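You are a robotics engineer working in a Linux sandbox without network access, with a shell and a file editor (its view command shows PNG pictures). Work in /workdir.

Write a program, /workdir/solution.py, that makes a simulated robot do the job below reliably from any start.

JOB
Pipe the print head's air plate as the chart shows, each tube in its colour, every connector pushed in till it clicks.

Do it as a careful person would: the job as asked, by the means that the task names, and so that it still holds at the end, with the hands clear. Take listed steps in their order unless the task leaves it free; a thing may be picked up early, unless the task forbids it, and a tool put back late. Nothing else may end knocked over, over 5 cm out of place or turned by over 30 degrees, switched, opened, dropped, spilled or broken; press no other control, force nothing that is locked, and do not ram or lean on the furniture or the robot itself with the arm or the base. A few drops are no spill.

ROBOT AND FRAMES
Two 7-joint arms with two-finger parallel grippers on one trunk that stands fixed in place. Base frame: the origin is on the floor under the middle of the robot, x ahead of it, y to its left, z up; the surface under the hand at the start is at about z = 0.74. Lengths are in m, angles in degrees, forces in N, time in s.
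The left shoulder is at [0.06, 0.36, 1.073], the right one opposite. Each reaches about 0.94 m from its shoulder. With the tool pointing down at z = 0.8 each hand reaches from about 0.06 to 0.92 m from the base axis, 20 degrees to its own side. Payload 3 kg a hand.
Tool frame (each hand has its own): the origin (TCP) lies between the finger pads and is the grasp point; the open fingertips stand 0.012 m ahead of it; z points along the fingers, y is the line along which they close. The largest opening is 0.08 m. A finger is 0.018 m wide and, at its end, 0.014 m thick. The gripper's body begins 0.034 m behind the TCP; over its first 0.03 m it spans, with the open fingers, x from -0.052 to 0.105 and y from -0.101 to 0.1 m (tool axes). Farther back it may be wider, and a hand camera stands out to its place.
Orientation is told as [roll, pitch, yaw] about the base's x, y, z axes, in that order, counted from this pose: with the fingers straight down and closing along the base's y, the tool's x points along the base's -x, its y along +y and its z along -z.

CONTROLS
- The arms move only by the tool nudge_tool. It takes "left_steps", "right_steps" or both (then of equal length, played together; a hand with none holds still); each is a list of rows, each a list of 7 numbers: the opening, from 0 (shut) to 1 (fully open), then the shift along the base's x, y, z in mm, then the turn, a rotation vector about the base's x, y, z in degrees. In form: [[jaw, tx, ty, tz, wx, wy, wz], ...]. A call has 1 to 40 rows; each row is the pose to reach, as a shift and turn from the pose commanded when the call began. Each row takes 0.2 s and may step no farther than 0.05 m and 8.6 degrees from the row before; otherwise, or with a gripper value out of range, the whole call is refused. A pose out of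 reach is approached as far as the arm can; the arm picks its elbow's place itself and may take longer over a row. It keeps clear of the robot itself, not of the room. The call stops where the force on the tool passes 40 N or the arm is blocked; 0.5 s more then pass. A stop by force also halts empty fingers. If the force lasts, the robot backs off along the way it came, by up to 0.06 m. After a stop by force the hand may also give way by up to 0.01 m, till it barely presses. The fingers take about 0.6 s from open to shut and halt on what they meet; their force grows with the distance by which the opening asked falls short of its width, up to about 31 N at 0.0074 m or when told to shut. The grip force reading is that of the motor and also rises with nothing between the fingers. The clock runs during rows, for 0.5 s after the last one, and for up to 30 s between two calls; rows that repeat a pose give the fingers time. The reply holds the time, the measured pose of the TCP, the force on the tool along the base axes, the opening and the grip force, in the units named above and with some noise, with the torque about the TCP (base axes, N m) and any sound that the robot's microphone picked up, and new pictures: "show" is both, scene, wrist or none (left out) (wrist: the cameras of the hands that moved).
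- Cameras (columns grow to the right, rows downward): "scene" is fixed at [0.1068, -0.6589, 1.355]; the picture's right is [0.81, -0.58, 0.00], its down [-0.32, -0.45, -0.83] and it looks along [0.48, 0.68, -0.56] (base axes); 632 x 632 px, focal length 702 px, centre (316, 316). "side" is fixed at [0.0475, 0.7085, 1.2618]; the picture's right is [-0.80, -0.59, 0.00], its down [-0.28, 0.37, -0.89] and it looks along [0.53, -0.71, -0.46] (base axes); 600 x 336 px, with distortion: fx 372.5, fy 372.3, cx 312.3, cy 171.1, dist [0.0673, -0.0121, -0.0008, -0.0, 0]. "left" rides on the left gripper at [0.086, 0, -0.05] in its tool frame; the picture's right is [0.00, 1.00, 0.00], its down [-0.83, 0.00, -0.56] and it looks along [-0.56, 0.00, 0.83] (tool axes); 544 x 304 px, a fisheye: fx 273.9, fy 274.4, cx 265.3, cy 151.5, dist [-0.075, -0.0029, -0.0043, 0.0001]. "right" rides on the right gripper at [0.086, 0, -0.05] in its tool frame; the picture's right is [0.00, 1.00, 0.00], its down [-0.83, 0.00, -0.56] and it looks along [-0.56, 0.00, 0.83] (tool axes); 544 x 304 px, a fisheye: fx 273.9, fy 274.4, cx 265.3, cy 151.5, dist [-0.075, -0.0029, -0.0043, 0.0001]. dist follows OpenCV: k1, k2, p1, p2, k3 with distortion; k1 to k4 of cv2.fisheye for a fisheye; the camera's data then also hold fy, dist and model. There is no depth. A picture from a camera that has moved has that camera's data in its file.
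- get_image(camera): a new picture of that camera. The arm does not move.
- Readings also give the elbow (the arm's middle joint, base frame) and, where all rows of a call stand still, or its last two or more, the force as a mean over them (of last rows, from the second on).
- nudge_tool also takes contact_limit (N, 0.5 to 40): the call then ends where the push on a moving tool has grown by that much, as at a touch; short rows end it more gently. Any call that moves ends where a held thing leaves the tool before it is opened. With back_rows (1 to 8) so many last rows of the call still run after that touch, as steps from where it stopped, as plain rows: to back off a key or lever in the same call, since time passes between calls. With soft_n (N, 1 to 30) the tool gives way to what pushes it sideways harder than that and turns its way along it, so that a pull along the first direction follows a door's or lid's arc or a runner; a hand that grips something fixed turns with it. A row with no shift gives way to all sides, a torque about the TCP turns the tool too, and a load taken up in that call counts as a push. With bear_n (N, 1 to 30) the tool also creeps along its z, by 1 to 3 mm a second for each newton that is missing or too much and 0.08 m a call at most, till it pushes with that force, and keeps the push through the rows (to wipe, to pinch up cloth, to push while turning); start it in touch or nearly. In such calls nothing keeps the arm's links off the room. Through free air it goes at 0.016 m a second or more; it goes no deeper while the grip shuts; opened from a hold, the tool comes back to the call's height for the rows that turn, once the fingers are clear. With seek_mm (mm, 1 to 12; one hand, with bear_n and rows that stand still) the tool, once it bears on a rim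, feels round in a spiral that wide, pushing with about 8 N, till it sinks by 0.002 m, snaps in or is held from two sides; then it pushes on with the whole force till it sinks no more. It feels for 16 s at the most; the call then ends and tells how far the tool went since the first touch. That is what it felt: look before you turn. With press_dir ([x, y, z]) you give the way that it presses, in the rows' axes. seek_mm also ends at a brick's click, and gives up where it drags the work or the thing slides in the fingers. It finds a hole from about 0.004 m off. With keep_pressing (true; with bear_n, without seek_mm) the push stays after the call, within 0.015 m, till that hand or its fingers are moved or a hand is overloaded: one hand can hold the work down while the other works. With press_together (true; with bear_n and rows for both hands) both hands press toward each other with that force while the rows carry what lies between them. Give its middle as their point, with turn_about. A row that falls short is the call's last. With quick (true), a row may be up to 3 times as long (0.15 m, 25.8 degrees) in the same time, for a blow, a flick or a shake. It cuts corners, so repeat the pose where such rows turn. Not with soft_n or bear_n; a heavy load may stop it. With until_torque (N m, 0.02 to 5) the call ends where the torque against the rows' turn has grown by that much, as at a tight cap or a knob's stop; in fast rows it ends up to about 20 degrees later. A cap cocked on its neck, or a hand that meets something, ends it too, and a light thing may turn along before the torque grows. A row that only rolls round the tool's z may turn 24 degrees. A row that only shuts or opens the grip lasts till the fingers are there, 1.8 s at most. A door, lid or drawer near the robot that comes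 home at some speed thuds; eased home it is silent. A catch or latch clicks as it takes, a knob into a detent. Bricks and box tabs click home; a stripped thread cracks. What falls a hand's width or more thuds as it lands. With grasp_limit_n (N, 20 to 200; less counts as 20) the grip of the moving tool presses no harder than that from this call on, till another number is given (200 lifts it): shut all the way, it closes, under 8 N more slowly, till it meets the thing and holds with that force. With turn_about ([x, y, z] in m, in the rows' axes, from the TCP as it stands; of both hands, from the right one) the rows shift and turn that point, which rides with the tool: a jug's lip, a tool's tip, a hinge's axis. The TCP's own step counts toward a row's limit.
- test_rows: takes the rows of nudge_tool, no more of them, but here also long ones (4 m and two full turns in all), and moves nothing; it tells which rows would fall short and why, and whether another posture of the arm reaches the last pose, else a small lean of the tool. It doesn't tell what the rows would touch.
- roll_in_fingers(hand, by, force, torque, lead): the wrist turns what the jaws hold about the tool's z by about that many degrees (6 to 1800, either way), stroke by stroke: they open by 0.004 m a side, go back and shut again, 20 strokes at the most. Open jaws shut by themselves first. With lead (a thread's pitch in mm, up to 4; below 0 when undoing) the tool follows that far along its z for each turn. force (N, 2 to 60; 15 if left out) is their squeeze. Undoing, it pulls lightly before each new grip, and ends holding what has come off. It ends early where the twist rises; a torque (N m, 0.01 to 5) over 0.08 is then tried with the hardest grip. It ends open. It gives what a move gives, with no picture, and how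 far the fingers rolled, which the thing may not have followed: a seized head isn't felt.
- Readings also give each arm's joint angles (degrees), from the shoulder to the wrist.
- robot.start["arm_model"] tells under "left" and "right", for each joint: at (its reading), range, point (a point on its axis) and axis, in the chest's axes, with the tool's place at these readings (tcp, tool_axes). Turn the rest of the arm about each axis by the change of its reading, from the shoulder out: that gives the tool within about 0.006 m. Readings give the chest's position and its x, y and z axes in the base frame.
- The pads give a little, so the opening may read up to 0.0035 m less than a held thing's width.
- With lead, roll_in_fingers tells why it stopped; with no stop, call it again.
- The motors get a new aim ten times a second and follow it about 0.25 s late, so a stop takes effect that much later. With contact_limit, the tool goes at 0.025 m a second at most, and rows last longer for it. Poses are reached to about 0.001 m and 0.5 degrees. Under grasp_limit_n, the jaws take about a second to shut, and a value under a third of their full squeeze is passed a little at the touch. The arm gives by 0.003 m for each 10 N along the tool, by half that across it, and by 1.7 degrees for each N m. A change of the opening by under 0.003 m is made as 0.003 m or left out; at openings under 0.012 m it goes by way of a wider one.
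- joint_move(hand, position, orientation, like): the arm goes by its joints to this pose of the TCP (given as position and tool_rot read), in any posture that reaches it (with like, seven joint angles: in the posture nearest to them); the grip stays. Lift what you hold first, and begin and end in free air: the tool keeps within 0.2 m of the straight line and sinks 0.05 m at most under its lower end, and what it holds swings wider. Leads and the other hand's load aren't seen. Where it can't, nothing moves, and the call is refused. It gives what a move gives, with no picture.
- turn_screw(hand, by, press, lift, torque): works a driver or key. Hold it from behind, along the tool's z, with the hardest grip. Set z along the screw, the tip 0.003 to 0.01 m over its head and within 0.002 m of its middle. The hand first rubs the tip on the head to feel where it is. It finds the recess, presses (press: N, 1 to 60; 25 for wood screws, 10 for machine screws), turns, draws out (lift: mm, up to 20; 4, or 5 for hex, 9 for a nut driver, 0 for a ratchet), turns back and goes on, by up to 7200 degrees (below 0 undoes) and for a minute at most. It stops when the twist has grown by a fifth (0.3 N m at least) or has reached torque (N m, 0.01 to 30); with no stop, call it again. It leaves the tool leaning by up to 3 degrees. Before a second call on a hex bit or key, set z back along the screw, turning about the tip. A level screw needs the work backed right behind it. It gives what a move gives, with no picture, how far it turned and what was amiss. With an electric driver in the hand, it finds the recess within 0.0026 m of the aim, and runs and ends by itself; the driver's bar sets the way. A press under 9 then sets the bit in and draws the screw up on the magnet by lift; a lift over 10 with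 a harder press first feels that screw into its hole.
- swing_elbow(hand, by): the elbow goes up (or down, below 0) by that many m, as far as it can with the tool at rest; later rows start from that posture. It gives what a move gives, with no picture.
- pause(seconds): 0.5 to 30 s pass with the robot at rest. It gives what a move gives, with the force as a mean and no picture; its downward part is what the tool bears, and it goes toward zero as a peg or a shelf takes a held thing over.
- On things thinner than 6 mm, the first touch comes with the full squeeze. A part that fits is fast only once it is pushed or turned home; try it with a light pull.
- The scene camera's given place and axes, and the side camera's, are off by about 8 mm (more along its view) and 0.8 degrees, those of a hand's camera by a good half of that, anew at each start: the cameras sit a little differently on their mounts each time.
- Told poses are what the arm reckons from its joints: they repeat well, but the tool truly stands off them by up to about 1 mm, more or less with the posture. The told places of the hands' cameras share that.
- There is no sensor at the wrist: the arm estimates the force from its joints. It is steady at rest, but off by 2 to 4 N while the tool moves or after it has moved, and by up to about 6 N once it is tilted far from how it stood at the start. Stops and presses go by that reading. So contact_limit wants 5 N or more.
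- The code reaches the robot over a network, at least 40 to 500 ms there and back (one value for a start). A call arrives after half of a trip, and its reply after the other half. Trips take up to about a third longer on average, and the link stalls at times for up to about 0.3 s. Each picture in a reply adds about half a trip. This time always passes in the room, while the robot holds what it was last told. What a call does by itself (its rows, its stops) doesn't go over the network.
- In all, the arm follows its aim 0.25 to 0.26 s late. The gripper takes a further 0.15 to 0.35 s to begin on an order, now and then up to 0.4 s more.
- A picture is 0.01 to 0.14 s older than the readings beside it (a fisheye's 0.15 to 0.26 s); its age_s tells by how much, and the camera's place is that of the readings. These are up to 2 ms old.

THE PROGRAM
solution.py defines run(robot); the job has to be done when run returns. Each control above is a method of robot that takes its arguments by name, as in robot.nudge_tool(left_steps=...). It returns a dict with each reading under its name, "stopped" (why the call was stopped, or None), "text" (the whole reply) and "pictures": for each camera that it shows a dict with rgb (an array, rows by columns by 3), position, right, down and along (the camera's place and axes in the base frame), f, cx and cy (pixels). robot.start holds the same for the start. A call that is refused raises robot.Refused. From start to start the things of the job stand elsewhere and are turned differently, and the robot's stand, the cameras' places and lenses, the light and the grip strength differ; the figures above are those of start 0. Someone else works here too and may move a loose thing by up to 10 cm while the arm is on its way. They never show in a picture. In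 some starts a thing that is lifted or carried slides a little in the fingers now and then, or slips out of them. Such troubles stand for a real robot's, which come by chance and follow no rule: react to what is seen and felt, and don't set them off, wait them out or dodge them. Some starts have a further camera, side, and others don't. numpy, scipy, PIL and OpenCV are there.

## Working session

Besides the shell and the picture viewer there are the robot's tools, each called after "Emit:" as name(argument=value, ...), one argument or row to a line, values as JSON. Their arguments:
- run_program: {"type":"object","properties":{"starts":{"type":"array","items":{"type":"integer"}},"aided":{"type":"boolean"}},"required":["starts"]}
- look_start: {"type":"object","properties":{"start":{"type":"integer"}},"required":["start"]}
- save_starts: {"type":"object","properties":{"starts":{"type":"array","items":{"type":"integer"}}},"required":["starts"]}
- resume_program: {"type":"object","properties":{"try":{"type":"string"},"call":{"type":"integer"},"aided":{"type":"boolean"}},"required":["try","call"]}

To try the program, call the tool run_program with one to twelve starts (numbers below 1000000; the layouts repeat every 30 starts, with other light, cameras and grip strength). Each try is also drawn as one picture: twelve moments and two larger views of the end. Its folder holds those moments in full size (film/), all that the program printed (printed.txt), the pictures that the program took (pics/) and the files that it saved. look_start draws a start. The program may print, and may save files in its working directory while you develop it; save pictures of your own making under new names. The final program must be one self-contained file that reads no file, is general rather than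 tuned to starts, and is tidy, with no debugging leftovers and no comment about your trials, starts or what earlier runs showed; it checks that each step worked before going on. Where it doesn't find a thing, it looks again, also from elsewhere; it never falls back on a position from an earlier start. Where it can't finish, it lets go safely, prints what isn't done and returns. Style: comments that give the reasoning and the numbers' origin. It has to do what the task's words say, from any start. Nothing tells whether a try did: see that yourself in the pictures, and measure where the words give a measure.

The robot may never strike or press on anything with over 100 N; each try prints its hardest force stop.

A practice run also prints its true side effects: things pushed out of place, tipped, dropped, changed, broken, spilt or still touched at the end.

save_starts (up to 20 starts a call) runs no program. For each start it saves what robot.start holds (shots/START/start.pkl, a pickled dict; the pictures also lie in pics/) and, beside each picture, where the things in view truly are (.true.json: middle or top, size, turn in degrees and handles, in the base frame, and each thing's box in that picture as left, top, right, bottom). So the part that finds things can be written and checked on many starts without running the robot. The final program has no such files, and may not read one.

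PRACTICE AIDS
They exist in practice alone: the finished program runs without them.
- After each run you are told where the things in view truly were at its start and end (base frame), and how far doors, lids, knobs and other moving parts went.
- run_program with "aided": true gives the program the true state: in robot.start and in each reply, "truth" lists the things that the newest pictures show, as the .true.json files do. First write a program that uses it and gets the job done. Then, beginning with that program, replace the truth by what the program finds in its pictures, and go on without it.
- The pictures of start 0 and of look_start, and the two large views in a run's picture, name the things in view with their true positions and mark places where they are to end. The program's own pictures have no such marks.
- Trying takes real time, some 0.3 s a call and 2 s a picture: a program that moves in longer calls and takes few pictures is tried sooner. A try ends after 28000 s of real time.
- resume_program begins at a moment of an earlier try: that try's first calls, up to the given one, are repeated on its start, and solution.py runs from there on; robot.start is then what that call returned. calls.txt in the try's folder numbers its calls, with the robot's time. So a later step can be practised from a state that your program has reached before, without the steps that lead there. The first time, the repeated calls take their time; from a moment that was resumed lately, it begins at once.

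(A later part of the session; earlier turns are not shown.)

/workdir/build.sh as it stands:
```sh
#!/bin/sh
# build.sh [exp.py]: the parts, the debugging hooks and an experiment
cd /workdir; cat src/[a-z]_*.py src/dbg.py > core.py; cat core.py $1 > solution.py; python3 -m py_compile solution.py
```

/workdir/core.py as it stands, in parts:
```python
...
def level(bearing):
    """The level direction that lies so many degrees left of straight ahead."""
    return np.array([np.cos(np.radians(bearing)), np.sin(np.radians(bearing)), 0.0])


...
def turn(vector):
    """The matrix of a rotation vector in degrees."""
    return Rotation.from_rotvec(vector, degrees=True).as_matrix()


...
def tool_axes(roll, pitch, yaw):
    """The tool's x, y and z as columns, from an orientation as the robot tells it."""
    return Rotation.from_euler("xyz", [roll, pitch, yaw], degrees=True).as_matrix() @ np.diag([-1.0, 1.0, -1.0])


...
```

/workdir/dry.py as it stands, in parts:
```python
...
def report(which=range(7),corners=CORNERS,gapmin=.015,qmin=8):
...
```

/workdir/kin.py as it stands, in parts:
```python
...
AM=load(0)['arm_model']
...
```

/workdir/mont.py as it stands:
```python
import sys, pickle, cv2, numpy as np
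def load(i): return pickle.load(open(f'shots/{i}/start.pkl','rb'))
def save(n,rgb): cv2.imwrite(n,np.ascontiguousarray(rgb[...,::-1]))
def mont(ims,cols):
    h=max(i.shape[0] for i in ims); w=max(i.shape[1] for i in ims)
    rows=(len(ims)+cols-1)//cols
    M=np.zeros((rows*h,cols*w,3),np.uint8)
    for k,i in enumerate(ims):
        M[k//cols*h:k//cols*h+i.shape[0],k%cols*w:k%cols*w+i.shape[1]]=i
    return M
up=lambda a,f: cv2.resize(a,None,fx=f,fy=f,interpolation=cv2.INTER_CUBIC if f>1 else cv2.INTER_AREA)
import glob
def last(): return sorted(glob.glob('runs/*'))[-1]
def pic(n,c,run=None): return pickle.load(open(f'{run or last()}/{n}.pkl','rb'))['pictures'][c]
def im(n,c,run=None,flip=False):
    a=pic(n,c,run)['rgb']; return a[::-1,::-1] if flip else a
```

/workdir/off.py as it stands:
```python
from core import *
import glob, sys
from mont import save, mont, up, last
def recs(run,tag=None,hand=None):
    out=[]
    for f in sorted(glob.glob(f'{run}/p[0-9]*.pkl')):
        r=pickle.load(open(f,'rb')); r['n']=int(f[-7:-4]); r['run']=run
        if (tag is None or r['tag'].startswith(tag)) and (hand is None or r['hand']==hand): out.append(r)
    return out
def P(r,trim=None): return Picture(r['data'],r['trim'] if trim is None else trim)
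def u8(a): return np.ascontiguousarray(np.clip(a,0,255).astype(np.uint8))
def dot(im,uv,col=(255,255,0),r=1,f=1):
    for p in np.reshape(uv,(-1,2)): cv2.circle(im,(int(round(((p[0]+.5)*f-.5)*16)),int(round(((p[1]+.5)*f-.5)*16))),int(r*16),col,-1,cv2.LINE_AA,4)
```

```bash
cd /workdir && cat src/f_steps.py src/dbg.py
```

```text
# ---------------------------------------------------------------- the job

# The chart, from left to right, so that the right hand always comes from the side that has no
# tubes yet. The far port is first: at the second one the tube then leads away from the hand.
CHART = [
    ("black", "AIR", "P"),
    ("green", "SQUEEGEE DOWN", "1A"), ("orange", "SQUEEGEE UP", "1B"),
    ("green", "FLOOD DOWN", "2A"), ("orange", "FLOOD UP", "2B"),
    ("orange", "LIFT DOWN", "3B"), ("green", "LIFT UP", "3A"),
]
# The bearing on which the right hand stands off each port. It keeps the camera between the
# collars, the fingers off the neighbouring connector and, at the cylinders, the hand off the chart.
APPROACH = {name: -120 for name in PORTS} | {
    "AIR": -65, "P": -65, "1A": -65, "1B": -105, "2A": -65, "2B": -95, "3A": -85, "3B": -95}

SLANT = 38          # between the fingers and a held connector: room for the tube above, the plate below
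HOLD_FROM_END = 0.11                    # where the left hand holds a tube, from a barrel's middle
CLEAR = 1.03        # a height over the arches of the fitted tubes, which rise to 0.98
STATION = np.array([0.45, 0.18, 1.26])  # where the left hand offers the first end; both hands reach it
HANDOVER = np.array([0.46, 0.02, 1.36])
PARK = {"left": ([0.46, 0.36, 1.12], tool_axes(0, 0, -90)), "right": ([0.46, -0.2, 1.12], tool_axes(0, -10, 90))}
POSTURE = {"left": [0, -36, 0, 145, 0, 71, 30], "right": [15, -12, 8, 132, 12, 58, -70]}


def slanted(bearing, slant):
    """A hand that stands off its TCP on a bearing, leaning so many degrees, the camera below."""
    return tool_axes(0, -slant, bearing + 180)


def leaning(heading, lean):
    """The left hand with the camera, and so the tube's long end, on a heading. It leans to the
    left of that, round the tube that it pinches."""
    return turn(level(heading) * -lean) @ tool_axes(0, 0, heading + 180)


def vantage(target, axes, back=0.0):
    """The TCP from which the camera sees a hanging connector from 25 degrees above, against the
    table, and the fingers stay 6 cm short of it."""
    sight = unit(axes @ SIGHT * [1, 1, 0]) * 0.91 - UP * 0.42
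    return target - sight * (0.175 + back) - axes @ LENS


def stretch(hand, place, limit):
    """By how much a place lies beyond limit from the hand's shoulder, seen from above."""
    return max(np.linalg.norm((place - SHOULDER[hand])[:2]) - limit, 0)


class Piper:
    """The left hand holds a tube so that both connectors hang down; the right hand takes one after
    the other out of the air, upright as they have to go in, and plugs it."""

    def __init__(self, robot):
        self.rig = Rig(robot)
        self.plate = None
        self.seated = {}        # the ports that have clicked, and where each was found

    def holds(self, hand):
        """Shut fingers read 0.0027 on a tube and 0.012 on a barrel."""
        return self.rig.jaw[hand] == 0 and self.rig.opening(hand) > 0.0012

    def park(self, hand):
        rig = self.rig
        rig.go(hand, [*rig.place(hand)[:2], max(rig.place(hand)[2], CLEAR + 0.03)])
        rig.go(hand, *PARK[hand])
        rig.settle(hand, POSTURE[hand])

    # ------------------------------------------------------------ looking

    def survey(self):
        """Finds the plate and trims both hand cameras on it."""
        rig, down = self.rig, tool_axes(0, 30, 0)
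        dbg.tag = "cal"  #DBG
        self.park("left")
        for spot in ((0.53, -0.08), (0.53, 0.05), (0.53, -0.22), (0.65, -0.08)):
            rig.go("right", view_of([*spot, COLLAR_TOP], 0.37, down), down, hold=2)
            pictures = {"right": [rig.look("right")], "left": []}
            plate = spot_plate(pictures["right"][0])
            if plate is None:
                continue
            # Each view: the spot on the plate, its distance, and the hand's pitch and yaw.
            for hand, views in (
                    ("right", ((-0.02, -0.07, 0.21, 25, -50), (-0.03, 0.08, 0.21, 25, 10),
                               (-0.02, 0.03, 0.23, -5, 55), (-0.03, -0.08, 0.21, 20, 115))),
                    ("left", ((-0.02, 0.05, 0.23, 0, -60), (-0.03, 0.06, 0.22, 20, 0), (-0.03, 0.08, 0.23, 15, 60)))):
                for x, y, distance, pitch, yaw in views:
                    axes = tool_axes(0, pitch, yaw)
                    rig.go(hand, view_of(plate.at(x, y), distance, axes), axes, hold=2)
                    pictures[hand].append(rig.look(hand))
                rig.go(hand, [0.42, SHOULDER[hand][1], 1.12], tool_axes(0, 0, 60))
            self.plate = calibrate(rig, plate, pictures)
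            if self.plate is not None:
                pickle.dump((self.plate.middle, self.plate.yaw, rig.trim), open("cal.pkl", "wb"))  #DBG
                return
        raise Trouble("the plate was not found")

    def locate(self, hand, colour, guess, axes):
        """A hanging connector near guess, from two pictures of a hand so turned."""
        rig = self.rig
        rig.jaw[hand] = 0.8
        dbg.tag = "hang"  #DBG
        for back, reach in ((0.0, 0.04), (0.05, 0.08), (0.0, 0.04)):
            pictures = []
            for side in (0.055, -0.055):
                rig.go(hand, vantage(guess.middle, axes, back) + axes[:, 1] * side, axes, hold=2)
                pictures.append(rig.look(hand))
            spotted, score = spot_connector(pictures, colour, guess, reach)
            fitted, share = fit_connector(pictures, colour, spotted)
            dbg.say("  locate", colour, "off guess", (fitted.middle - guess.middle) * 1000, "at", fitted.middle, "tilt", np.degrees(fitted.axis[:2]), score, share, dbg.near(fitted.middle))  #DBG
            if score > 0.4 and share > 0.55:
                if back == 0:
                    return fitted
                guess = fitted
        raise Trouble(f"no {colour} connector hangs where it should")

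    # ------------------------------------------------------------ fetching a tube

    def pinch(self, hand, colour):
        """Picks a tube of the colour off that hand's side of the table, if there is one."""
        rig, side = self.rig, 1 if hand == "left" else -1
        from_end = HOLD_FROM_END if hand == "left" else 0.05
        middle = np.r_[self.plate.at(0, 0.32 * side)[:2], TABLE]
        axes = tool_axes(0, 25, -90 * side)
        rig.jaw[hand] = 1.0
        dbg.tag = "table"  #DBG
        rig.go(hand, view_of(middle - [0, 0.04 * side, 0], 0.4, axes), axes, hold=2)
        choice = best_pinch(TableMap(rig.look(hand), middle, (0.3, 0.19)), self.plate, hand, colour, from_end)
        if choice is None:
            return False
        cost, point, yaw, course = choice
        dbg.say("  pinch", hand, cost, point, yaw)  #DBG
        axes = tool_axes(0, 0, yaw)
        rig.jaw[hand] = PINCH_OPENING / 0.08
        rig.go(hand, [*point[:2], CLEAR], axes)
        rig.go(hand, [*point[:2], TABLE + 0.07], axes, hold=2)
        dbg.tag = "over"; rig.look(hand)  #DBG
        rig.go(hand, [*point[:2], TABLE + 0.017], axes, stride=0.015)
        # The fingertips, 0.012 ahead of the TCP, have to touch the table to get round a 4 mm tube.
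        rig.go(hand, [*point[:2], TABLE + 0.009], axes, stride=0.001, contact_limit=6)
        rig.set_jaw(hand, 0)
        dbg.state(rig, "  pinched")  #DBG
        rig.go(hand, [*point[:2], 1.15], axes, stride=0.025)
        if not self.holds(hand):
            raise Trouble("the tube was not picked up")
        return True

    def hand_over(self, colour):
        """The right hand holds a tube by one end; the left one takes it near the other."""
        rig, bearing = self.rig, 105
        rig.go("right", [*rig.place("right")[:2], HANDOVER[2] - 0.03], stride=0.025)
        rig.go("right", HANDOVER, slanted(-90, 20), stride=0.025)
        hanging = Connector(HANDOVER + [0, -0.03, -0.31], -UP)
        # Level and with the camera on top, so that the tube lies in the fingers as after a pinch.
        axes = slanted(bearing, 90) @ turn([0, 0, 180])
        rig.go("left", vantage(hanging.middle, axes, 0.06), tool_axes(0, 0, 0))
        rig.go("left", vantage(hanging.middle, axes, 0.03), axes)
        hanging = self.locate("left", colour, hanging, axes)
        point = hanging.middle + UP * HOLD_FROM_END - axes[:, 2] * 0.002
        rig.jaw["left"] = 0.5
        rig.go("left", point - axes[:, 2] * 0.06, axes)
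        rig.go("left", point, axes, stride=0.015, hold=2)
        dbg.tag = "tube"; rig.look("left")  #DBG
        rig.set_jaw("left", 0)
        dbg.state(rig, "  handed")  #DBG
        if not self.holds("left"):
            raise Trouble("the left hand missed the tube")
        # The other end is let go well ahead of the left hand, or it would fall across it.
        rig.go("right", point + level(-85) * 0.13 + UP * 0.13, slanted(-90, 35), stride=0.025)
        rig.go("right", point + level(-85) * 0.15 + UP * 0.02, stride=0.025)
        rig.set_jaw("right", 0.06)
        rig.go("right", rig.place("right") + [0, -0.07, 0.05])
        rig.go("left", point + [0, 0.08, 0.08], tool_axes(0, 0, 45), stride=0.025)
        self.park("right")
        rig.go("left", STATION, tool_axes(0, 0, -60), stride=0.025)

    # ------------------------------------------------------------ plugging

    def take(self, colour, guess, bearing):
        """The right hand takes a connector that hangs from the left one. Gives it as it hung and as
        it lies in the tool's frame."""
        rig = self.rig
        hanging = self.locate("right", colour, guess, slanted(bearing, 25))
        # The box on the gripper's back, 34 mm wide, would push the tube away. The hand comes rolled
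        # and off centre, so that the tube passes beside the box; shutting lines the barrel up.
        aside = level(bearing + 90)
        way = -np.sign((rig.place("left") - hanging.middle) @ aside)
        axes = turn_from(-UP, hanging.axis) @ turn(level(bearing) * -15 * way) @ slanted(bearing, SLANT)
        place = hanging.along(-0.004) + level(bearing) * 0.003 + aside * 0.007 * way
        rig.jaw["right"] = 0.6
        rig.go("right", place + level(bearing) * 0.05, axes)
        rig.go("right", place, axes, stride=0.01, hold=3)
        dbg.tag = "pre"; rig.look("right")  #DBG
        rig.set_jaw("right", 0)
        if not 0.009 < rig.opening("right") < 0.014:
            raise Trouble("the connector was missed")
        # The fingers centre it, and the tube's slide along the box draws it 1 mm outwards.
        middle = hanging.middle - level(bearing) * 0.001 - rig.place("right")
        held = Connector(middle @ rig.axes("right") * [1, 0, 1], hanging.axis @ rig.axes("right") * [1, 0, 1])
        dbg.tag = "held"; rig.look("right"); dbg.held(rig, held)  #DBG
        return hanging, held

    def plug(self, name, held, escort=None):
        """Plugs the held connector into a port. The left hand keeps the offset escort from the stem."""
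        rig, bearing, port = self.rig, APPROACH[name], self.plate.port(name)
        axes = slanted(bearing, np.degrees(np.arctan2(held.axis[0], held.axis[2])))

        def stem_to(tip, **options):
            goals = {"right": (tip - axes @ held.along(CONNECTOR_HALF), axes)}
            if escort is not None:
                goals["left"] = tip + escort[0], escort[1]
            return rig.move(goals, **options)

        # The second end stays on a leash of 0.33 m, so it goes no higher than it has to.
        stem_to(port + UP * (0.2 if escort is not None else 0.13), stride=0.025)
        dbg.tag = "port"  #DBG
        rays = []
        for side in (0.035, -0.035):
            stem_to(port + UP * 0.075 + level(bearing + 90) * side, stride=0.025, hold=2)
            picture = rig.look("right")
            collar = find_collar(picture, port, 0.006)
            if collar is not None:
                rays.append((picture.eye, unit(collar - picture.eye)))
        if rays:
            dbg.say("  port", name, len(rays), (meeting_point(rays, port) - port) * 1000)  #DBG
            port = meeting_point(rays, port)
        if not self.holds("right"):
            raise Trouble("the connector slipped out")
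        stem_to(port + UP * 0.075)
        stem_to(port + UP * 0.015, stride=0.015)
        stem_to(port + UP * 0.002, stride=0.004, contact_limit=8, hold=2)
        dbg.tag = "hover"; rig.look("right"); dbg.held(rig, held, port); dbg.state(rig, "  hover")  #DBG
        rig.heard = ""
        if escort is not None:
            rig.go("left", port - UP * 0.005 + escort[0])
        rig.go("right", hold=4, bear_n=22, seek_mm=4, press_dir=[0, 0, -1])
        dbg.held(rig, held, port)  #DBG
        for _ in range(3):
            tip = rig.place("right") + rig.axes("right") @ held.along(CONNECTOR_HALF)
            if "snap" in rig.heard or tip[2] > port[2] - 0.002:
                break
            # The arm gives 3 mm for each 10 N, so the aim lies that much below the seat.
            rig.go("right", rig.place("right") - UP * (tip[2] - port[2] + 0.019), stride=0.0015, contact_limit=30, hold=2)
            dbg.held(rig, held, port)  #DBG
        dbg.tag = "in"; rig.look("right")  #DBG
        if "snap" not in rig.heard:
            raise Trouble(f"{name} did not click")
        self.seated[name] = port
        rig.set_jaw("right", 0.022)
        rig.go("right", rig.place("right") + level(bearing) * 0.04 + UP * 0.02, stride=0.005, contact_limit=8)
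        rig.go("right", rig.place("right") + [0, -0.01, 0.1], slanted(-85, 25), stride=0.02)

    def pipe(self, colour, first, second):
        rig = self.rig
        if not self.pinch("left", colour):
            self.park("left")
            if not self.pinch("right", colour):
                raise Trouble(f"no {colour} tube was found")
            self.hand_over(colour)
        rig.go("left", [*rig.place("left")[:2], STATION[2]], stride=0.025)
        rig.move({"left": (STATION, leaning(30, 20)), "right": (STATION + [0.03, -0.22, -0.17], slanted(-80, 25))},
                 stride=0.025)
        rig.wait(1.5)       # the swing dies down in about 2 s
        hanging, held = self.take(colour, Connector(STATION + level(30) * 0.035 - UP * 0.24, -UP), -80)
        drop = rig.place("left")[2] - hanging.middle[2]
        port = self.plate.port(first)
        # The left hand leans towards its shoulder where it has far to reach, else only away from the right one.
        yaw = min(200 * stretch("left", port, 0.75), 35)
        escort = level(135) * (0.05 + stretch("left", port, 0.88)) + UP * drop
        self.plug(first, held, (escort, leaning(yaw, 40 + yaw / 3)))
        # The second end is offered to the right of the last arch, as far round as both arms reach.
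        yaw = 45 - min(400 * stretch("right", port, 0.75), 40) - min(300 * (0.55 - min(np.linalg.norm((port - SHOULDER["left"])[:2]), 0.55)), 30)
        bearing, outwards = yaw - 115, level(yaw + 180)
        place = port + outwards * 0.03 + level(yaw + 90) * stretch("left", port, 0.885) + UP * (drop + 0.001)
        guess = Connector(place + outwards * 0.048 - UP * (0.328 - drop), outwards * 0.25 - UP)
        rig.go("right", guess.middle + level(bearing) * 0.12 + UP * 0.03, slanted(bearing, 25))
        rig.go("left", place, leaning(yaw, 55), stride=0.015, swing=5)
        rig.wait(1.5)
        dbg.scene(rig, "first")  #DBG
        hanging, held = self.take(colour, guess, bearing)
        dbg.state(rig, "  took second")  #DBG
        rig.set_jaw("left", 0.03)
        rig.go("left", place - rig.axes("left")[:, 2] * 0.03, stride=0.02)
        rig.go("left", place + [0.02, 0.15, 0.08], leaning(30, 15))
        self.park("left")
        self.plug(second, held)
        self.park("right")
        dbg.tag = "done"; rig.look("right"); dbg.scene(rig, "done")  #DBG


def run(robot):
    piper = Piper(robot)
    piper.survey()
    piper.park("left")
    piper.park("right")
    for colour, first, second in CHART:
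        dbg.state(piper.rig, f"== {first}")  #DBG
        piper.pipe(colour, first, second)
import pickle, time, os
class dbg:
    n=0; t0=time.time(); truth=[]; tag=''; out=None
    def say(*a):
        s=' '.join(str(x.round(4 if np.abs(x).max()<1.5 else 1).tolist()).replace(', ',',') if isinstance(x,np.ndarray) else str(round(float(x),4)) if isinstance(x,(float,np.floating)) else str(x) for x in a)
        if os.path.basename(os.getcwd())=='workdir': print(s)
        else: open('log.txt','a').write(s+'\n')
    def reply(rig):
        r=rig.reply; dbg.n+=1
        if 'truth' in r and r['truth']: dbg.truth=r['truth']
        h=[l for l in r['text'].splitlines() if l.startswith('heard')]
        if r['stopped'] or h: dbg.say('   call',dbg.n,r['clock'],'STOP',str(r['stopped'])[11:80],h)
    def goal(rig,goals):
        for h,(p,R) in goals.items():
            e=0 if p is None else np.linalg.norm(rig.place(h)-p); a=0 if R is None else np.degrees(Rotation.from_matrix(R@rig.axes(h).T).magnitude())
            if e>0.004 or a>2: dbg.say('   call',dbg.n,'OFF',h,round(e,4),round(a,1),np.round(rig.reply[h+'_joint angles']).astype(int))
    def picture(rig,hand,r):
        dbg.n+=1
        if r.get('truth'): dbg.truth=r['truth']
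        pickle.dump(dict(data=r['pictures'][hand],trim=rig.trim[hand],hand=hand,tag=dbg.tag,truth=r.get('truth'),reply={k:v for k,v in rig.reply.items() if k not in('pictures','truth','arm_model')}),open(f'p{dbg.n:03d}.pkl','wb'))
    def state(rig,t):
        r=rig.reply
        dbg.say(t,'call',dbg.n,'t',r['clock'],'real',int(time.time()-dbg.t0),*[f"{h[0]} {rig.place(h).round(3).tolist()} {np.round(r[h+'_tool_rot']).astype(int).tolist()} op {rig.opening(h)} q {np.round(r[h+'_joint angles']).astype(int).tolist()}".replace(', ',',') for h in('left','right')])
    def scene(rig,name):
        r=rig.robot.get_image(camera='scene'); dbg.n+=1; cv2.imwrite(f's{dbg.n:03d}_{name}.png',r['pictures']['scene']['rgb'][...,::-1])
    def near(p):
        ts=[t for t in dbg.truth if 'connector' in t['name']]
        if not ts: return ''
        t=min(ts,key=lambda t:np.linalg.norm(np.array(t['centre'])-p)); d=np.array(t['centre'])-p
        return f"true {(d*1000).round(1).tolist()} tilt {t['tilt']}" if np.linalg.norm(d)<.03 else ''
    def held(rig,held,port=None):
        p,R=rig.place('right'),rig.axes('right')
        dbg.say('   held' if port is None else '   tip',(held.middle if port is None else p+R@held.along(CONNECTOR_HALF)-port)*1000,dbg.near(p+R@held.middle),'op',rig.opening('right'),rig.heard if port is not None else '')
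```

```bash
cd /workdir && cat src/c_plate.py src/d_table.py
```

```text
# ---------------------------------------------------------------- the plate

TABLE = 0.74
COLLAR_TOP = TABLE + 0.056
# The ports' blue collars, (x, y) from the middle of the plate, as measured on it.
PORTS = {
    "AIR": (-0.0755, 0.1143), "P": (-0.0733, 0.0434),
    "1A": (-0.049, -0.0258), "1B": (-0.086, -0.0258),
    "2A": (-0.049, -0.0878), "2B": (-0.086, -0.0878),
    "3A": (-0.049, -0.1498), "3B": (-0.086, -0.1498),
    "SQUEEGEE DOWN": (0.078, 0.1588), "SQUEEGEE UP": (0.078, 0.0948),
    "FLOOD DOWN": (0.078, 0.0368), "FLOOD UP": (0.078, -0.0272),
    "LIFT DOWN": (0.078, -0.0852), "LIFT UP": (0.078, -0.1492),
}


class Plate:
    """Where the plate lies: its middle at the collars' height, and its turn in degrees."""

    def __init__(self, middle, yaw):
        self.middle, self.yaw = np.array(middle, float), yaw

    def at(self, x, y, z=0.0):
        return self.middle + turn(UP * self.yaw) @ [x, y, z]

    def port(self, name):
        return self.at(*PORTS[name])


def blueness(picture, points):
    colours = picture.sample(points)
    return np.maximum(colours[..., 2] - colours[..., 0], 0) / picture.rgb.mean()


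def disc(inner, outer, step, size):
    """A soft-edged ring on a square of pixels, as weights that sum to one."""
    offsets = np.arange(-size, size + 1) * step
    radius = np.hypot(offsets[:, None], offsets[None, :])
    ring = np.clip((outer - radius) / step + 0.5, 0, 1) * np.clip((radius - inner) / step + 0.5, 0, 1)
    return (ring / ring.sum()).astype(np.float32)


def spot_plate(picture):
    """The plate roughly, from one picture: the place where its pattern of collars fits best."""
    step, margin = 0.001, 220
    grid = level_grid([0.56, -0.07, COLLAR_TOP], (0.36, 0.46), step)
    collar = disc(0.004, 0.007, step, 11) - disc(0.008, 0.011, step, 11)
    # Clipped, so that one very blue thing does not outweigh several collars.
    fit = np.clip(cv2.filter2D(blueness(picture, grid), -1, collar), 0, 0.2) * picture.shows(grid) / 0.2
    fit = np.pad(cv2.dilate(fit, np.ones((3, 3))), margin)
    rows, columns = grid.shape[:2]
    best_count, best = 8, None
    for yaw in range(-20, 21):
        offsets = np.round(np.array(list(PORTS.values())) @ turn(UP * yaw)[:2, :2].T / step).astype(int) + margin
        count = sum(fit[i:i + rows, j:j + columns] for i, j in offsets)
        count = cv2.blur(count, (3, 3))
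        if count.max() > best_count:
            best_count, best = count.max(), Plate(grid[np.unravel_index(count.argmax(), count.shape)], yaw)
    return best


def find_collar(picture, guess, reach):
    """The centre of the collar's top near guess, on the level of guess, or None. The top is a
    blue ring from 4 to 7 mm radius round a grey middle. Only its inner edge is matched, since
    the outer one melts into whatever lies behind it."""
    step, size = 0.00025, 23
    sight = picture.eye - guess
    pixel = np.linalg.norm(sight) / picture.focal[0]
    if not picture.shows(guess, margin=10) or unit(sight)[2] < 0.6:
        return None
    grid = level_grid(guess, reach + size * step, step)
    blue = blueness(picture, grid)
    mask = (disc(-1, 0.0056, step, size) > 0).astype(np.float32)
    ring = cv2.GaussianBlur(disc(0.0037, 0.0075, step, 2 * size), (0, 0), 1.2 * pixel / step)[size:-size, size:-size]
    ring = ring / ring.max()
    match = np.nan_to_num(cv2.matchTemplate(blue, ring, cv2.TM_CCOEFF_NORMED, mask=mask), posinf=0, neginf=0)
    centred = (ring - ring[mask > 0].mean()) * mask
    match[cv2.matchTemplate(blue, centred, cv2.TM_CCORR) < 0.15 * (centred ** 2).sum()] = 0
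    i, j = np.unravel_index(match.argmax(), match.shape)
    around = match[max(i - 1, 0):i + 2, max(j - 1, 0):j + 2]
    if match[i, j] < 0.8 or around.shape != (3, 3) or not around.all():
        return None
    peak = [(a - c) / (2 * (a - 2 * b + c)) for a, b, c in (around[:, 1], around[1])]
    return grid[i + size, j + size] + np.r_[peak, 0] * step


def calibrate(rig, plate, pictures):
    """Fits the plate's pose and both cameras' trims to the collars in all pictures. The hands are
    turned differently in each, which tells an error of a camera's mount from one of the plate."""
    hands = list(pictures)
    prior = np.array([0.005] * 3 + [0.01] * 3)     # about how far a camera is off
    state = np.r_[plate.middle, plate.yaw, np.concatenate([rig.trim[hand] for hand in hands])]

    def apply(state):
        for k, hand in enumerate(hands):
            rig.trim[hand] = state[4 + 6 * k:10 + 6 * k].copy()
            for picture in pictures[hand]:
                picture.set_trim(rig.trim[hand])
        return Plate(state[:3], state[3])

    def misfit(state):
        fitted = apply(state)
        errors = [picture.project(fitted.port(name)) - pixel for picture, name, pixel in seen]
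        return np.concatenate(errors + [0.3 * rig.trim[hand] / prior for hand in hands])

    for reach in (0.016, 0.005, 0.003):
        plate, seen = apply(state), []
        for picture in sum(pictures.values(), []):
            for name in PORTS:
                centre = find_collar(picture, plate.port(name), reach)
                if centre is not None:
                    seen.append((picture, name, picture.project(centre)))
        if len(seen) < 5 * sum(map(len, pictures.values())):
            return None
        result = least_squares(misfit, state, loss="soft_l1", f_scale=0.5, x_scale="jac")
        state = result.x
    dbg.say("calibrated", len(seen), np.median(np.abs(result.fun)).round(2), state[:4].round(4), *[(rig.trim[hand] * 1000).round(1) for hand in hands])  #DBG
    return apply(state) if np.median(np.abs(result.fun)) < 0.6 else None



def meeting_point(rays, guess):
    """The point nearest to the rays, each (origin, direction), leaning to guess where they leave it open."""
    weight, total = 0.05 * np.eye(3), 0.05 * guess
    for origin, direction in rays:
        off_ray = np.eye(3) - np.outer(direction, direction)
        weight, total = weight + off_ray, total + off_ray @ origin
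    return np.linalg.solve(weight, total)

# ---------------------------------------------------------------- tubes on the table

# A connector, along its axis from the middle of its coloured barrel: a metal stem ahead, a metal
# taper behind, and from there the tube.
BARREL_HALF, BARREL_RADIUS = 0.013, 0.0065
CONNECTOR_HALF, STEM_RADIUS = 0.023, 0.0025
TUBE_RADIUS, TUBE_LENGTH = 0.002, 0.33
CELL = 0.001        # of the table's map


def likeness(rgb, colour, brightness):
    """How much each pixel has a tube's colour, from 0 to 1. Ratios make it independent of the
    light; the table's tan has a red excess of about 0.2, the orange tubes' one of 0.55."""
    red, green, blue = rgb[..., 0], rgb[..., 1], rgb[..., 2]
    if colour == "green":
        value = (green - np.maximum(red, blue)) / (green + 0.1 * brightness) / 0.35
    elif colour == "orange":
        value = ((red - np.maximum(green, blue)) / (red + 0.1 * brightness) - 0.25) / 0.25
    else:
        value = (1.0 - rgb.max(axis=-1) / brightness) / 0.55 - 2 * np.abs(green - red) / brightness
    return np.clip(value, 0, 1).astype(np.float32)


class TableMap:
    """What one picture shows of the table round a place, as seen from straight above."""

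    def __init__(self, picture, middle, half):
        grid = level_grid([middle[0], middle[1], TABLE + 0.004], half, CELL)
        self.corner, self.seen = grid[0, 0], picture.shows(grid)
        rgb = picture.sample(grid)
        # The table is what most of the picture's warm pixels have in common.
        warm = self.seen & (rgb[..., 0] > 1.25 * rgb[..., 2])
        top = np.median(rgb[warm if warm.any() else self.seen], axis=0)
        self.like = {colour: likeness(rgb, colour, top.mean()) * self.seen for colour in ("black", "green", "orange")}
        ratio = np.log((cv2.GaussianBlur(rgb, (0, 0), 1.5) + 2) / (top + 2))
        # A shadow dims all three colours alike and by less than half.
        self.foreign = (np.ptp(ratio, axis=-1) > 0.2) | (ratio.mean(axis=-1) < -0.6)
        self.bulk = cv2.morphologyEx(self.foreign.astype(np.uint8), cv2.MORPH_OPEN, np.ones((21, 21))) & self.seen

    def read(self, image, points):
        cells = (np.asarray(points)[..., :2] - self.corner[:2]) / CELL
        return ndimage.map_coordinates(image, np.moveaxis(cells, -1, 0), order=1, output=np.float32)

    def ridge(self, colour):
        """Bright on thin lines of the colour, dark on areas of it."""
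        like = self.like[colour]
        return like - cv2.morphologyEx(like, cv2.MORPH_OPEN, np.ones((9, 9)))

    def barrels(self, colour):
        """(middle, axis) of each patch of the colour that has a barrel's size."""
        core = cv2.morphologyEx((self.like[colour] > 0.6).astype(np.uint8), cv2.MORPH_OPEN,
                                (disc(-1, 3.6, 1, 4) > 0.01).astype(np.uint8))
        labels, count = ndimage.label(core)
        for label in range(1, count + 1):
            cells = np.argwhere(labels == label)
            spread, axes = np.linalg.eigh(np.cov(cells.T))
            width, length = np.sqrt(12 * spread) * CELL
            if 0.008 < width < 0.019 and 0.018 < length < 0.036:
                yield self.corner + np.r_[cells.mean(axis=0) * CELL, 0], np.r_[axes[:, 1], 0]

    def trace(self, colour, start, direction, length):
        """Follows a tube in steps of 5 mm, keeping the forty best ways, so that it gets across
        places where another tube lies on it. Gives the points and how clearly each is seen."""
        ridge = self.ridge(colour)
        paths, headings, scores = start[None, None], np.radians([bearing_of(direction)]), np.zeros(1)
        bends = np.radians([-26, -16, -8, -3, 0, 3, 8, 16, 26])
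        for _ in range(round(length / 0.005)):
            heading = (headings[:, None] + bends).ravel()
            parent = np.repeat(np.arange(len(paths)), len(bends))
            ahead = paths[parent, -1] + 0.005 * np.stack([np.cos(heading), np.sin(heading), 0 * heading], axis=-1)
            score = scores[parent] + self.read(ridge, ahead) - 1.5 * np.tile(bends, len(paths)) ** 2
            order = np.argsort(-score)
            alike = np.round(np.c_[ahead[order, :2] / 0.001, heading[order] / 0.1])
            keep = order[np.sort(np.unique(alike, axis=0, return_index=True)[1])[:40]]
            paths = np.concatenate([paths[parent[keep]], ahead[keep, None]], axis=1)
            headings, scores = heading[keep], score[keep]
        return paths[0], self.read(ridge, paths[0])

    def tubes(self, colour):
        """For each connector of the colour, the course of its tube, from the end of its taper."""
        for middle, axis in self.barrels(colour):
            starts = [(middle + way * CONNECTOR_HALF, way) for way in (axis, -axis)]
            clarity = [self.trace(colour, *start, 0.04)[1][1:].mean() for start in starts]
            if max(clarity) > 0.3:
                yield self.trace(colour, *starts[np.argmax(clarity)], TUBE_LENGTH - 0.02)


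def box(x_range, y_range, step):
    """Points that fill a level rectangle."""
    x, y = (np.arange(low, high + step / 2, step) for low, high in (x_range, y_range))
    return np.stack(np.broadcast_arrays(x[:, None], y[None, :], 0.0), axis=-1).reshape(-1, 3)


SHOULDER = {"left": np.array([0.06, 0.36, 1.073]), "right": np.array([0.06, -0.36, 1.073])}
PINCH_OPENING = 0.016
# What a hand that points down covers, in its tool's x and y: the open fingers, and its body with
# the camera, which come down to 5 cm over the table.
FINGER_AREA = np.r_[box((-0.011, 0.011), (0.006, 0.024), 0.002), box((-0.011, 0.011), (-0.024, -0.006), 0.002)]
BODY_AREA = np.r_[box((-0.03, 0.03), (-0.105, 0.105), 0.005), box((-0.055, 0.12), (-0.025, 0.025), 0.005)]


def best_pinch(table, plate, hand, colour, from_end):
    """Where best to pinch a tube of the colour about from_end behind a barrel's middle, the camera
    on the side of the other end. Gives the cost, the point, the
    hand's yaw and the tube's course round the point, or None."""
    best = None
    others = np.max([like for name, like in table.like.items() if name != colour], axis=0)
    for path, clarity in table.tubes(colour):
        # A gap in the tube that has another colour is a tube lying on top, which would be dragged.
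        covered = np.sum((clarity < 0.3) & (table.read(others, path) > 0.5))
        wanted = round((from_end - CONNECTOR_HALF) / 0.005)
        for index in range(max(wanted - 2, 3), wanted + 4):
            point = path[index]
            if clarity[:index + 3].mean() < 0.25 or clarity[index - 1:index + 2].min() < 0.2:
                continue
            forward = bearing_of(path[index - 2] - path[index + 2])
            for skew in (0, -12, 12, -24, 24):
                # The wrist turns 164 degrees either way from the middle of its range.
                middle = bearing_of(point - SHOULDER[hand]) + (-45 if hand == "left" else 45)
                yaw = (forward + skew - middle + 180) % 360 - 180 + middle
                axes = tool_axes(0, 0, yaw)
                fingers, body = point + FINGER_AREA @ axes.T, point + BODY_AREA @ axes.T
                # What is not table in front of the plate is the floor, which is no obstacle.
                blocked = table.read(table.bulk, body) * (body[:, 0] > plate.middle[0] - 0.15)
                cost = (40 * table.read(table.foreign.astype(np.uint8), fingers).mean() + 150 * blocked.mean()
                        + 0.5 * min(covered, 3) + 0.2 * abs(index - wanted) + 0.03 * abs(skew)
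                        + 0.4 * max(abs(yaw - middle) - 140, 0)
                        + 100 * max(np.linalg.norm((point - SHOULDER[hand])[:2]) - 0.74, 0))
                if best is None or cost < best[0]:
                    best = cost, point, yaw, path[max(index - 5, 0):index + 6]
    return best
```

```bash
cd /workdir && cat src/e_fit.py dry.py kin.py
```

```text
# ---------------------------------------------------------------- a connector in the air

class Connector:
    """The middle of a connector's barrel, and the way its stem points."""

    def __init__(self, middle, axis):
        self.middle, self.axis = np.asarray(middle, float), unit(axis)

    def along(self, distance):
        return self.middle + np.multiply.outer(distance, self.axis)

    def facing(self, picture):
        """The two directions square to the axis: across the picture, and towards the camera."""
        across = unit(np.cross(self.axis, picture.eye - self.middle))
        return across, np.cross(across, self.axis)

    def changed(self, change):
        return Connector(self.middle + change[:3], self.axis + change[3:])


def colour_map(picture, colour):
    """The likeness of each pixel. A black barrel has a quarter of the table's brightness, and the
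    metal at its ends over a half."""
    brightness = np.percentile(picture.rgb.mean(axis=-1), 70)
    if colour == "black":
        return np.clip(np.log(brightness / (picture.rgb.max(axis=-1) + 1)) / np.log(5), 0, 1).astype(np.float32)
    return likeness(picture.rgb, colour, brightness)


def spot_connector(pictures, colour, guess, reach):
    """The place within reach of guess where every picture has a barrel's patch of the colour,
    with other colours at its sides and ends. Gives the connector and its score, up to 1."""
    likes = [colour_map(picture, colour) for picture in pictures]
    for reach, step in ((reach, 0.003), (0.005, 0.001)):
        span = np.arange(-reach, reach + step / 2, step)
        places = guess.middle + np.stack(np.meshgrid(span, span, span), axis=-1).reshape(len(span) ** 2, -1, 3)
        scores = []
        for picture, like in zip(pictures, likes):
            across = guess.facing(picture)[0]

            def mean_at(alongs, acrosses):
                return np.mean([picture.sample(places + (a * guess.axis + b * across) / 1000, like)
                                for a in alongs for b in acrosses], axis=0)

            sides = np.maximum(mean_at((-7, 0, 7), (-10,)), mean_at((-7, 0, 7), (10,)))
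            fit = mean_at((-10, -4, 4, 10), (-3, 3)) - (sides + mean_at((-16, 16), (-4, 0, 4))) / 2
            scores.append(fit * picture.shows(places))
        score = (np.min(scores, axis=0) + np.mean(scores, axis=0)) / 2
        guess = Connector(places.reshape(-1, 3)[score.argmax()], guess.axis)
    return guess, score.max()


# The sides of a connector's outline: where along the axis, the radius there, and whether it has
# the tube's colour. Stem and tube lie far from the middle, so they tell the tilt best.
SIDES = np.array([(at, BARREL_RADIUS, 1) for at in np.linspace(-0.0105, 0.0105, 12)]
                 + [(at, STEM_RADIUS, 0) for at in np.linspace(0.017, 0.0205, 5)]
                 + [(at, TUBE_RADIUS, 1) for at in np.linspace(-0.026, -0.031, 6)])


def outline(connector, picture, reference):
    """Points on the outline as a picture sees it, the way out of the connector at each, and
    whether it has the tube's colour there. reference settles which rims are on the outline."""
    across, front = connector.facing(picture)
    parts = []
    for way in (-1, 1):
        parts.append((connector.along(SIDES[:, 0]) + way * SIDES[:, 1:2] * across, way * across, SIDES[:, 2]))
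        # Of an end that faces the camera, the far rim is the outline; the metal hides its middle.
        far = way * reference.axis @ (picture.eye - reference.along(way * BARREL_HALF)) > 0
        angles = np.radians([-60, -52, 52, 60] if far else [-45, -27, -9, 9, 27, 45])[:, None]
        rim = np.sin(angles) * across + np.cos(angles) * (-front if far else front)
        parts.append((connector.along(way * BARREL_HALF) + BARREL_RADIUS * rim, way * connector.axis, np.ones(len(rim))))
    points = np.concatenate([part[0] for part in parts])
    normals = np.concatenate([np.broadcast_to(part[1], part[0].shape) for part in parts])
    return points, normals, np.concatenate([part[2] for part in parts]) > 0


def find_edges(picture, like, points, normals, coloured, reach):
    """For each point, the pixel within reach along its normal where the colour changes most.
    Gives the pixels, the normals in the picture, and whether there is an edge of the right kind."""
    pixels = picture.project(points)
    outward = picture.project(points + normals * 1e-4) - pixels
    outward /= np.linalg.norm(outward, axis=1, keepdims=True)
    steps = np.arange(-reach - 2, reach + 2.01, 0.125)
    lines = (pixels[:, None] + outward[:, None] * steps[:, None]).astype(np.float32)
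    colours, likes = (cv2.remap(image, lines[..., 0], lines[..., 1], cv2.INTER_CUBIC) for image in (picture.rgb, like))
    change = np.linalg.norm(ndimage.gaussian_filter1d(colours, 5, axis=1, order=1), axis=-1)
    # Only true peaks count, so that the slope of a stronger edge nearby is not taken for one.
    change *= change == ndimage.maximum_filter1d(change, 5, axis=1)
    leaving = likes[:, :-32] - likes[:, 32:]
    strength = change[:, 16:-16] * np.where(coloured[:, None], np.clip(leaving - 0.1, 0, 0.3), 0.3)
    return pixels + outward * steps[16 + strength.argmax(axis=1), None], outward, strength.max(axis=1) > 0.05


def fit_connector(pictures, colour, connector):
    """Fits the outline to its edges in the pictures. Gives the connector and the share of its
    outline that lies within a pixel of an edge."""
    likes = [colour_map(picture, colour) for picture in pictures]
    for reach in (6, 4, 3, 2, 1.5):
        edges = [find_edges(picture, like, *outline(connector, picture, connector), reach)
                 for picture, like in zip(pictures, likes)]

        def misfit(change):
            moved = connector.changed(change)
            errors = [np.sum((picture.project(outline(moved, picture, connector)[0]) - pixels) * outward, axis=1) * found
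                      for picture, (pixels, outward, found) in zip(pictures, edges)]
            return np.concatenate(errors + [change / ([0.02] * 3 + [0.5] * 3)])

        result = least_squares(misfit, np.zeros(6), loss="soft_l1", f_scale=0.5, x_scale=[0.001] * 3 + [0.05] * 3)
        connector = connector.changed(result.x)
    return connector, np.mean(np.concatenate([found for _, _, found in edges]) & (np.abs(result.fun[:-6]) < 1))
from kin import *
import core
def hand_spheres(op):
    S=[]
    for s in (1,-1):
        S+=[(0,s*(op/2+8),4,10),(0,s*(op/2+12),-10,11),(0,s*(op/2+18),-26,13)]
    S+=[(0,y,z,23) for y in range(-78,79,13) for z in (-60,-78)]
    S+=[(-40,y,z,13) for y in(-5,5) for z in (-50,-60,-70)]+[(98,0,-64,20)]+[(x,0,-98+(x-35)*.5,7) for x in (40,55,70,85)]
    S+=[(0,0,z,45) for z in range(-135,-251,-19)]+[(-48,-48,-128,22),(-35,-35,-130,24)]
    return np.array(S,float)/1000
def arm_spheres(h,q,op):
    tcp,A,ax,pt=fk(h,q,True); S=hand_spheres(op*1000); out=[np.c_[tcp+S[:,:3]@A.T,S[:,3]]]
    w=pt[4]; out.append([[*(w+ax[5]*t),.058] for t in(-.035,0,.035)]); out.append([[*(w-ax[4]*t*np.sign(ax[4]@(w-pt[3]))),.06] for t in np.arange(.05,.39,.05)])
    return np.concatenate(out)
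def gap(a,b):
    D=np.linalg.norm(a[:,None,:3]-b[None,:,:3],axis=-1)-a[:,None,3]-b[None,:,3]; i,j=np.unravel_index(D.argmin(),D.shape); return D.min(),i,j
class DryRig:
    def __init__(s,start):
        s.q={h:np.array(start[h+'_joint angles'],float) for h in('left','right')}; s.jaw={'left':1,'right':1}; s.op={'left':.08,'right':.08}; s.heard=''; s.log=[]; s.trim={}; s.reply={}; s.n=0
    def place(s,h): return fk(h,s.q[h])[0]
    def axes(s,h): return fk(h,s.q[h])[1]
    def opening(s,h): return s.op[h]
    def move(s,goals,hold=0,stride=0,swing=0,**k):
        if 'seek_mm' in k: s.heard+='snap'
        P0={h:fk(h,s.q[h]) for h in goals}; G={h:(P0[h][0] if p is None else np.array(p,float),P0[h][1] if R is None else R) for h,(p,R) in goals.items()}
        W={h:Rotation.from_matrix(G[h][1]@P0[h][1].T).as_rotvec() for h in G}
        n=int(max(max(np.linalg.norm(G[h][0]-P0[h][0])/.03,np.degrees(np.linalg.norm(W[h]))/6) for h in G))+1
        f=sys._getframe(1)
        while f.f_code.co_name in('go','set_jaw','stem_to','park','<listcomp>'): f=f.f_back
        where=f'{f.f_code.co_name}:{f.f_lineno}'
        for h in G:
            if s.jaw[h]>0: s.op[h]=s.jaw[h]*.08
        for t in np.arange(1,n+1)/n:
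            for h in G: s.q[h]=step_to(h,s.q[h],P0[h][0]+(G[h][0]-P0[h][0])*t,Rotation.from_rotvec(W[h]*t).as_matrix()@P0[h][1],1)
            L,Rr=(arm_spheres(h,s.q[h],s.op[h]) for h in('left','right'))
            s.log.append((where,dbg.tube,gap(L,Rr),{h:s.q[h].copy() for h in G},{h:np.linalg.norm(s.place(h)-G[h][0]) if t==1 else 0 for h in G}))
        return True
    def go(s,hand,place=None,axes=None,**k): return s.move({hand:(place,axes)},**k)
    def set_jaw(s,h,o): s.jaw[h]=o/.08; s.op[h]=o if o else (.012 if sys._getframe(1).f_code.co_name=='take' else .0027)
    def settle(s,h,q): s.q[h]=step_to(h,q,*fk(h,s.q[h]))
    def wait(s,t): pass
    def look(s,h): return None
for n in('say','state','scene','held'): setattr(dbg,n,lambda *a:None)
core.TableMap=lambda *a:None; core.find_collar=lambda *a:None

def swivel(h,deg):
    q=step_to(h,[0,-30,0,140,0,70,-90 if h=='left' else -80],np.array(PARK[h][0]),PARK[h][1])
    def ang(q):
        pt=fk(h,q,True)[3]; a=unit(pt[4]-pt[0]); e=pt[3]-pt[0]; side=unit(np.cross(UP,a))*(1 if h=='left' else -1); return np.degrees(np.arctan2(e@side,e@np.cross(a,np.cross(UP,a))/np.linalg.norm(np.cross(UP,a))))
    for _ in range(300):
        d=deg-ang(q)
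        if abs(d)<.3: break
        tcp,A,ax,pt=fk(h,q,True); n=np.linalg.svd(np.r_[np.cross(ax,tcp-pt).T,ax.T])[2][-1]
        n*=np.sign((ang(q+n*.1)-ang(q))*d); q=step_to(h,q+n*min(abs(d),3),np.array(PARK[h][0]),PARK[h][1],1)
    return q.round().astype(int).tolist()
def dry(mid,which=range(7)):
    p=Piper.__new__(Piper); p.rig=DryRig({h+'_joint angles':POSTURE[h] for h in POSTURE}); p.plate=Plate([*mid,COLLAR_TOP],0); p.seated={}; dbg.tube=''
    def bp(T,plate,hand,colour,fe):
        if hand=='left' and k>=4: return None
        return 0,plate.at(0,.33 if hand=='left' else -.27),-90 if hand=='left' else 90,None
    core.best_pinch=bp; core.spot_connector=lambda pics,c,g,r:(g,1); core.fit_connector=lambda pics,c,g:(g,1)
    for k in which: dbg.tube=CHART[k][2]; p.pipe(*CHART[k])
    return p.rig.log
CORNERS=((.47,.035),(.63,.035),(.47,-.17),(.63,-.17))
def report(which=range(7),corners=CORNERS,gapmin=.015,qmin=8):
    bad={}
    for ci,mid in enumerate(corners):
      for where,tube,(g,i,j),q,e in dry(mid,which):
        tube=f'{ci}:{tube}'; fn=where
        if g<gapmin: bad.setdefault((fn,'gap'),[]).append((round(g*1000),tube,int(i),int(j)))
        for h in q:
            RG=np.array(AM[h]['range']); m=np.minimum(q[h]-RG[:,0],RG[:,1]-q[h])
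            if m.min()<qmin: bad.setdefault((fn,f'{h} q{m.argmin()+1}'),[]).append((round(m.min()),tube))
            if e[h]>.002: bad.setdefault((fn,f'{h} reach'),[]).append((-round(e[h]*1000),tube))
    for k,v in bad.items(): print(' ',*k,min(v),' '.join(sorted({x[1] for x in v})))
if __name__=='__main__':
    for l,r in ((0,0),(15,-10),(30,0)):
        POSTURE['left'],POSTURE['right']=swivel('left',l),swivel('right',r); print('==',l,r,POSTURE); report((0,1,2,4,6))
from off import *
from mont import load
AM=load(0)['arm_model']
def fk(h,q,frames=False):
    m=AM[h]; R=np.eye(3); t=np.zeros(3); ax=[];pt=[]
    for a,p,q0,qi in zip(m['axis'],m['point'],m['at'],q):
        a=R@unit(a); p=R@np.array(p)+t; ax.append(a); pt.append(p+[0,0,1.073]); Q=turn(a*(qi-q0)); R=Q@R; t=Q@(t-p)+p
    tcp=R@np.array(m['tcp'])+t+[0,0,1.073]; A=R@np.array(m['tool_axes']).T
    return (tcp,A,np.array(ax),np.array(pt)) if frames else (tcp,A)
RANGE=np.array(AM['right']['range'])
def step_to(h,q,p,R,n=None):
    "least-norm tracking along a straight line"
    q=np.array(q,float); p0,R0=fk(h,q); w=Rotation.from_matrix(R@R0.T).as_rotvec()
    n=n or int(max(np.linalg.norm(p-p0)/.02,np.degrees(np.linalg.norm(w))/4))+2
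    for t in list(np.arange(1,n+1)/n)+[1,1]:
        tcp,A,ax,pt=fk(h,q,True); e=np.r_[p0+(p-p0)*t-tcp,.3*Rotation.from_matrix(Rotation.from_rotvec(w*t).as_matrix()@R0@A.T).as_rotvec()]
        J=np.r_[np.cross(ax,tcp-pt).T,.3*ax.T]
        q+=np.degrees(J.T@np.linalg.solve(J@J.T+1e-4*np.eye(6),e))
    return q
def wrist(h,q): return fk(h,q,True)[3][4]
```

```bash
cd /workdir && cat off.py && sed -i 's/^POSTURE = .*/POSTURE = {"left": [0, -28, 0, 139, 0, 69, -90], "right": [18, -24, 0, 137, 11, 64, -76]}/' src/f_steps.py && ./build.sh && cat > d1.py <<'E'
from dry import *
print(AM['left']['range'],AM['right']['range'])
print('long'); report((0,1,2,4,6))
def lean2(heading,lean): return turn(level(heading) * -lean) @ tool_axes(0, 0, heading)
core.leaning=lean2
print('short'); report((0,1,2,4,6))
E
time python3 d1.py
```

```text
from core import *
import glob, sys
from mont import save, mont, up, last
def recs(run,tag=None,hand=None):
    out=[]
    for f in sorted(glob.glob(f'{run}/p[0-9]*.pkl')):
        r=pickle.load(open(f,'rb')); r['n']=int(f[-7:-4]); r['run']=run
        if (tag is None or r['tag'].startswith(tag)) and (hand is None or r['hand']==hand): out.append(r)
    return out
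def P(r,trim=None): return Picture(r['data'],r['trim'] if trim is None else trim)
def u8(a): return np.ascontiguousarray(np.clip(a,0,255).astype(np.uint8))
def dot(im,uv,col=(255,255,0),r=1,f=1):
    for p in np.reshape(uv,(-1,2)): cv2.circle(im,(int(round(((p[0]+.5)*f-.5)*16)),int(round(((p[1]+.5)*f-.5)*16))),int(r*16),col,-1,cv2.LINE_AA,4)
[[-164.0, 164.0], [-99.0, 99.0], [-164.0, 164.0], [6.0, 174.0], [-164.0, 164.0], [-33.0, 179.0], [-209.0, 119.0]] [[-164.0, 164.0], [-99.0, 99.0], [-164.0, 164.0], [6.0, 174.0], [-164.0, 164.0], [-33.0, 179.0], [-209.0, 119.0]]
long
  plug:782 left q4 (8, '0:P') 0:P
  plug:783 left q4 (7, '0:P') 0:P
  plug:787 left q4 (6, '0:P') 0:P
  pipe:829 left q4 (3, '0:P') 0:P
  pipe:835 left q4 (0, '0:P') 0:P
  pipe:836 left q4 (1, '0:P') 0:P
  plug:783 left q7 (7, '0:1A') 0:1A 1:1A 1:P
  plug:787 left q7 (6, '0:1A') 0:1A 1:1A 1:P
  pipe:829 left q7 (-69, '2:P') 0:1A 0:1B 0:2B 0:3A 1:1A 1:1B 1:P 2:1A 2:1B 2:P 3:P
  pipe:835 left q7 (-58, '2:P') 0:1A 0:1B 0:2B 0:3A 1:1A 1:1B 1:P 2:1A 2:1B 2:P 3:P
  locate:658 left q4 (5, '0:2B') 0:2B 0:3A 1:2B 1:3A 2:2B 2:3A 3:2B 3:3A
  plug:782 gap (-1, '2:2B', 0, 54) 0:2B 0:3A 2:1A 2:1B 2:2B 2:3A
  plug:783 gap (-1, '0:3A', 0, 54) 0:2B 0:3A 2:1A 2:1B 2:2B 2:3A
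  plug:787 gap (0, '0:3A', 0, 54) 0:2B 0:3A 2:1A 2:1B 2:2B 2:3A
  plug:788 gap (0, '0:3A', 0, 54) 0:2B 0:3A 2:1A 2:1B 2:2B 2:3A
  plug:771 gap (6, '2:3A', 0, 54) 0:3A 2:1B 2:2B 2:3A
  plug:781 gap (7, '2:3A', 0, 54) 0:3A 2:1B 2:2B 2:3A
  pipe:836 left q7 (-87, '2:P') 0:3A 1:1A 2:1B 2:P 3:P
  pipe:837 left q7 (-87, '2:P') 0:3A 2:1B 2:P 3:P
  locate:658 right q4 (4, '2:P') 2:P
  pipe:837 left q6 (-44, '3:P') 2:1B 3:P
  plug:767 right q4 (6, '2:1B') 2:1B 2:2B
  plug:771 right q4 (2, '2:2B') 2:1B 2:2B
  plug:781 right q4 (5, '2:2B') 2:1B 2:2B
  plug:803 right q4 (6, '2:1B') 2:1B 2:2B
short
  pipe:829 left q4 (5, '0:P') 0:P
  pipe:835 left q4 (3, '0:P') 0:P
  pipe:836 left q4 (4, '0:P') 0:P
  locate:658 left q4 (5, '0:2B') 0:2B 0:3A 1:2B 1:3A 2:2B 2:3A 3:2B 3:3A
  plug:782 gap (-1, '2:2B', 3, 54) 0:2B 0:3A 2:1A 2:1B 2:2B 2:3A
  plug:783 gap (-1, '0:3A', 3, 54) 0:2B 0:3A 2:1A 2:1B 2:2B 2:3A
  plug:787 gap (0, '0:3A', 3, 54) 0:2B 0:3A 2:1A 2:1B 2:2B 2:3A
  plug:788 gap (0, '0:3A', 3, 54) 0:2B 0:3A 2:1A 2:1B 2:2B 2:3A
  plug:771 gap (6, '2:3A', 3, 54) 0:3A 2:1B 2:2B 2:3A
  plug:781 gap (7, '2:3A', 3, 54) 0:3A 2:1B 2:2B 2:3A
  pipe:829 left q6 (-6, '0:3A') 0:3A
  pipe:835 left q6 (-6, '0:3A') 0:3A
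  pipe:836 left q6 (-50, '0:3A') 0:3A 2:1B 2:P 3:P
  pipe:837 left q6 (-73, '0:3A') 0:3A 2:1B 2:P 3:P
  locate:658 right q4 (4, '2:P') 2:P
  pipe:829 left q5 (4, '2:1B') 2:1A 2:1B 3:P
  pipe:835 left q5 (3, '2:1B') 2:1B 3:P
  plug:767 right q4 (6, '2:1B') 2:1B 2:2B
  plug:771 right q4 (2, '2:2B') 2:1B 2:2B
  plug:781 right q4 (5, '2:2B') 2:1B 2:2B
  plug:803 right q4 (6, '2:1B') 2:1B 2:2B
  pipe:829 left q7 (-2, '2:3A') 2:3A 3:3A
  pipe:835 left q7 (-3, '2:3A') 2:3A 3:3A
  pipe:836 left q7 (4, '2:3A') 2:3A
real	0m18.067s
user	0m18.051s
sys	0m0.104s
```

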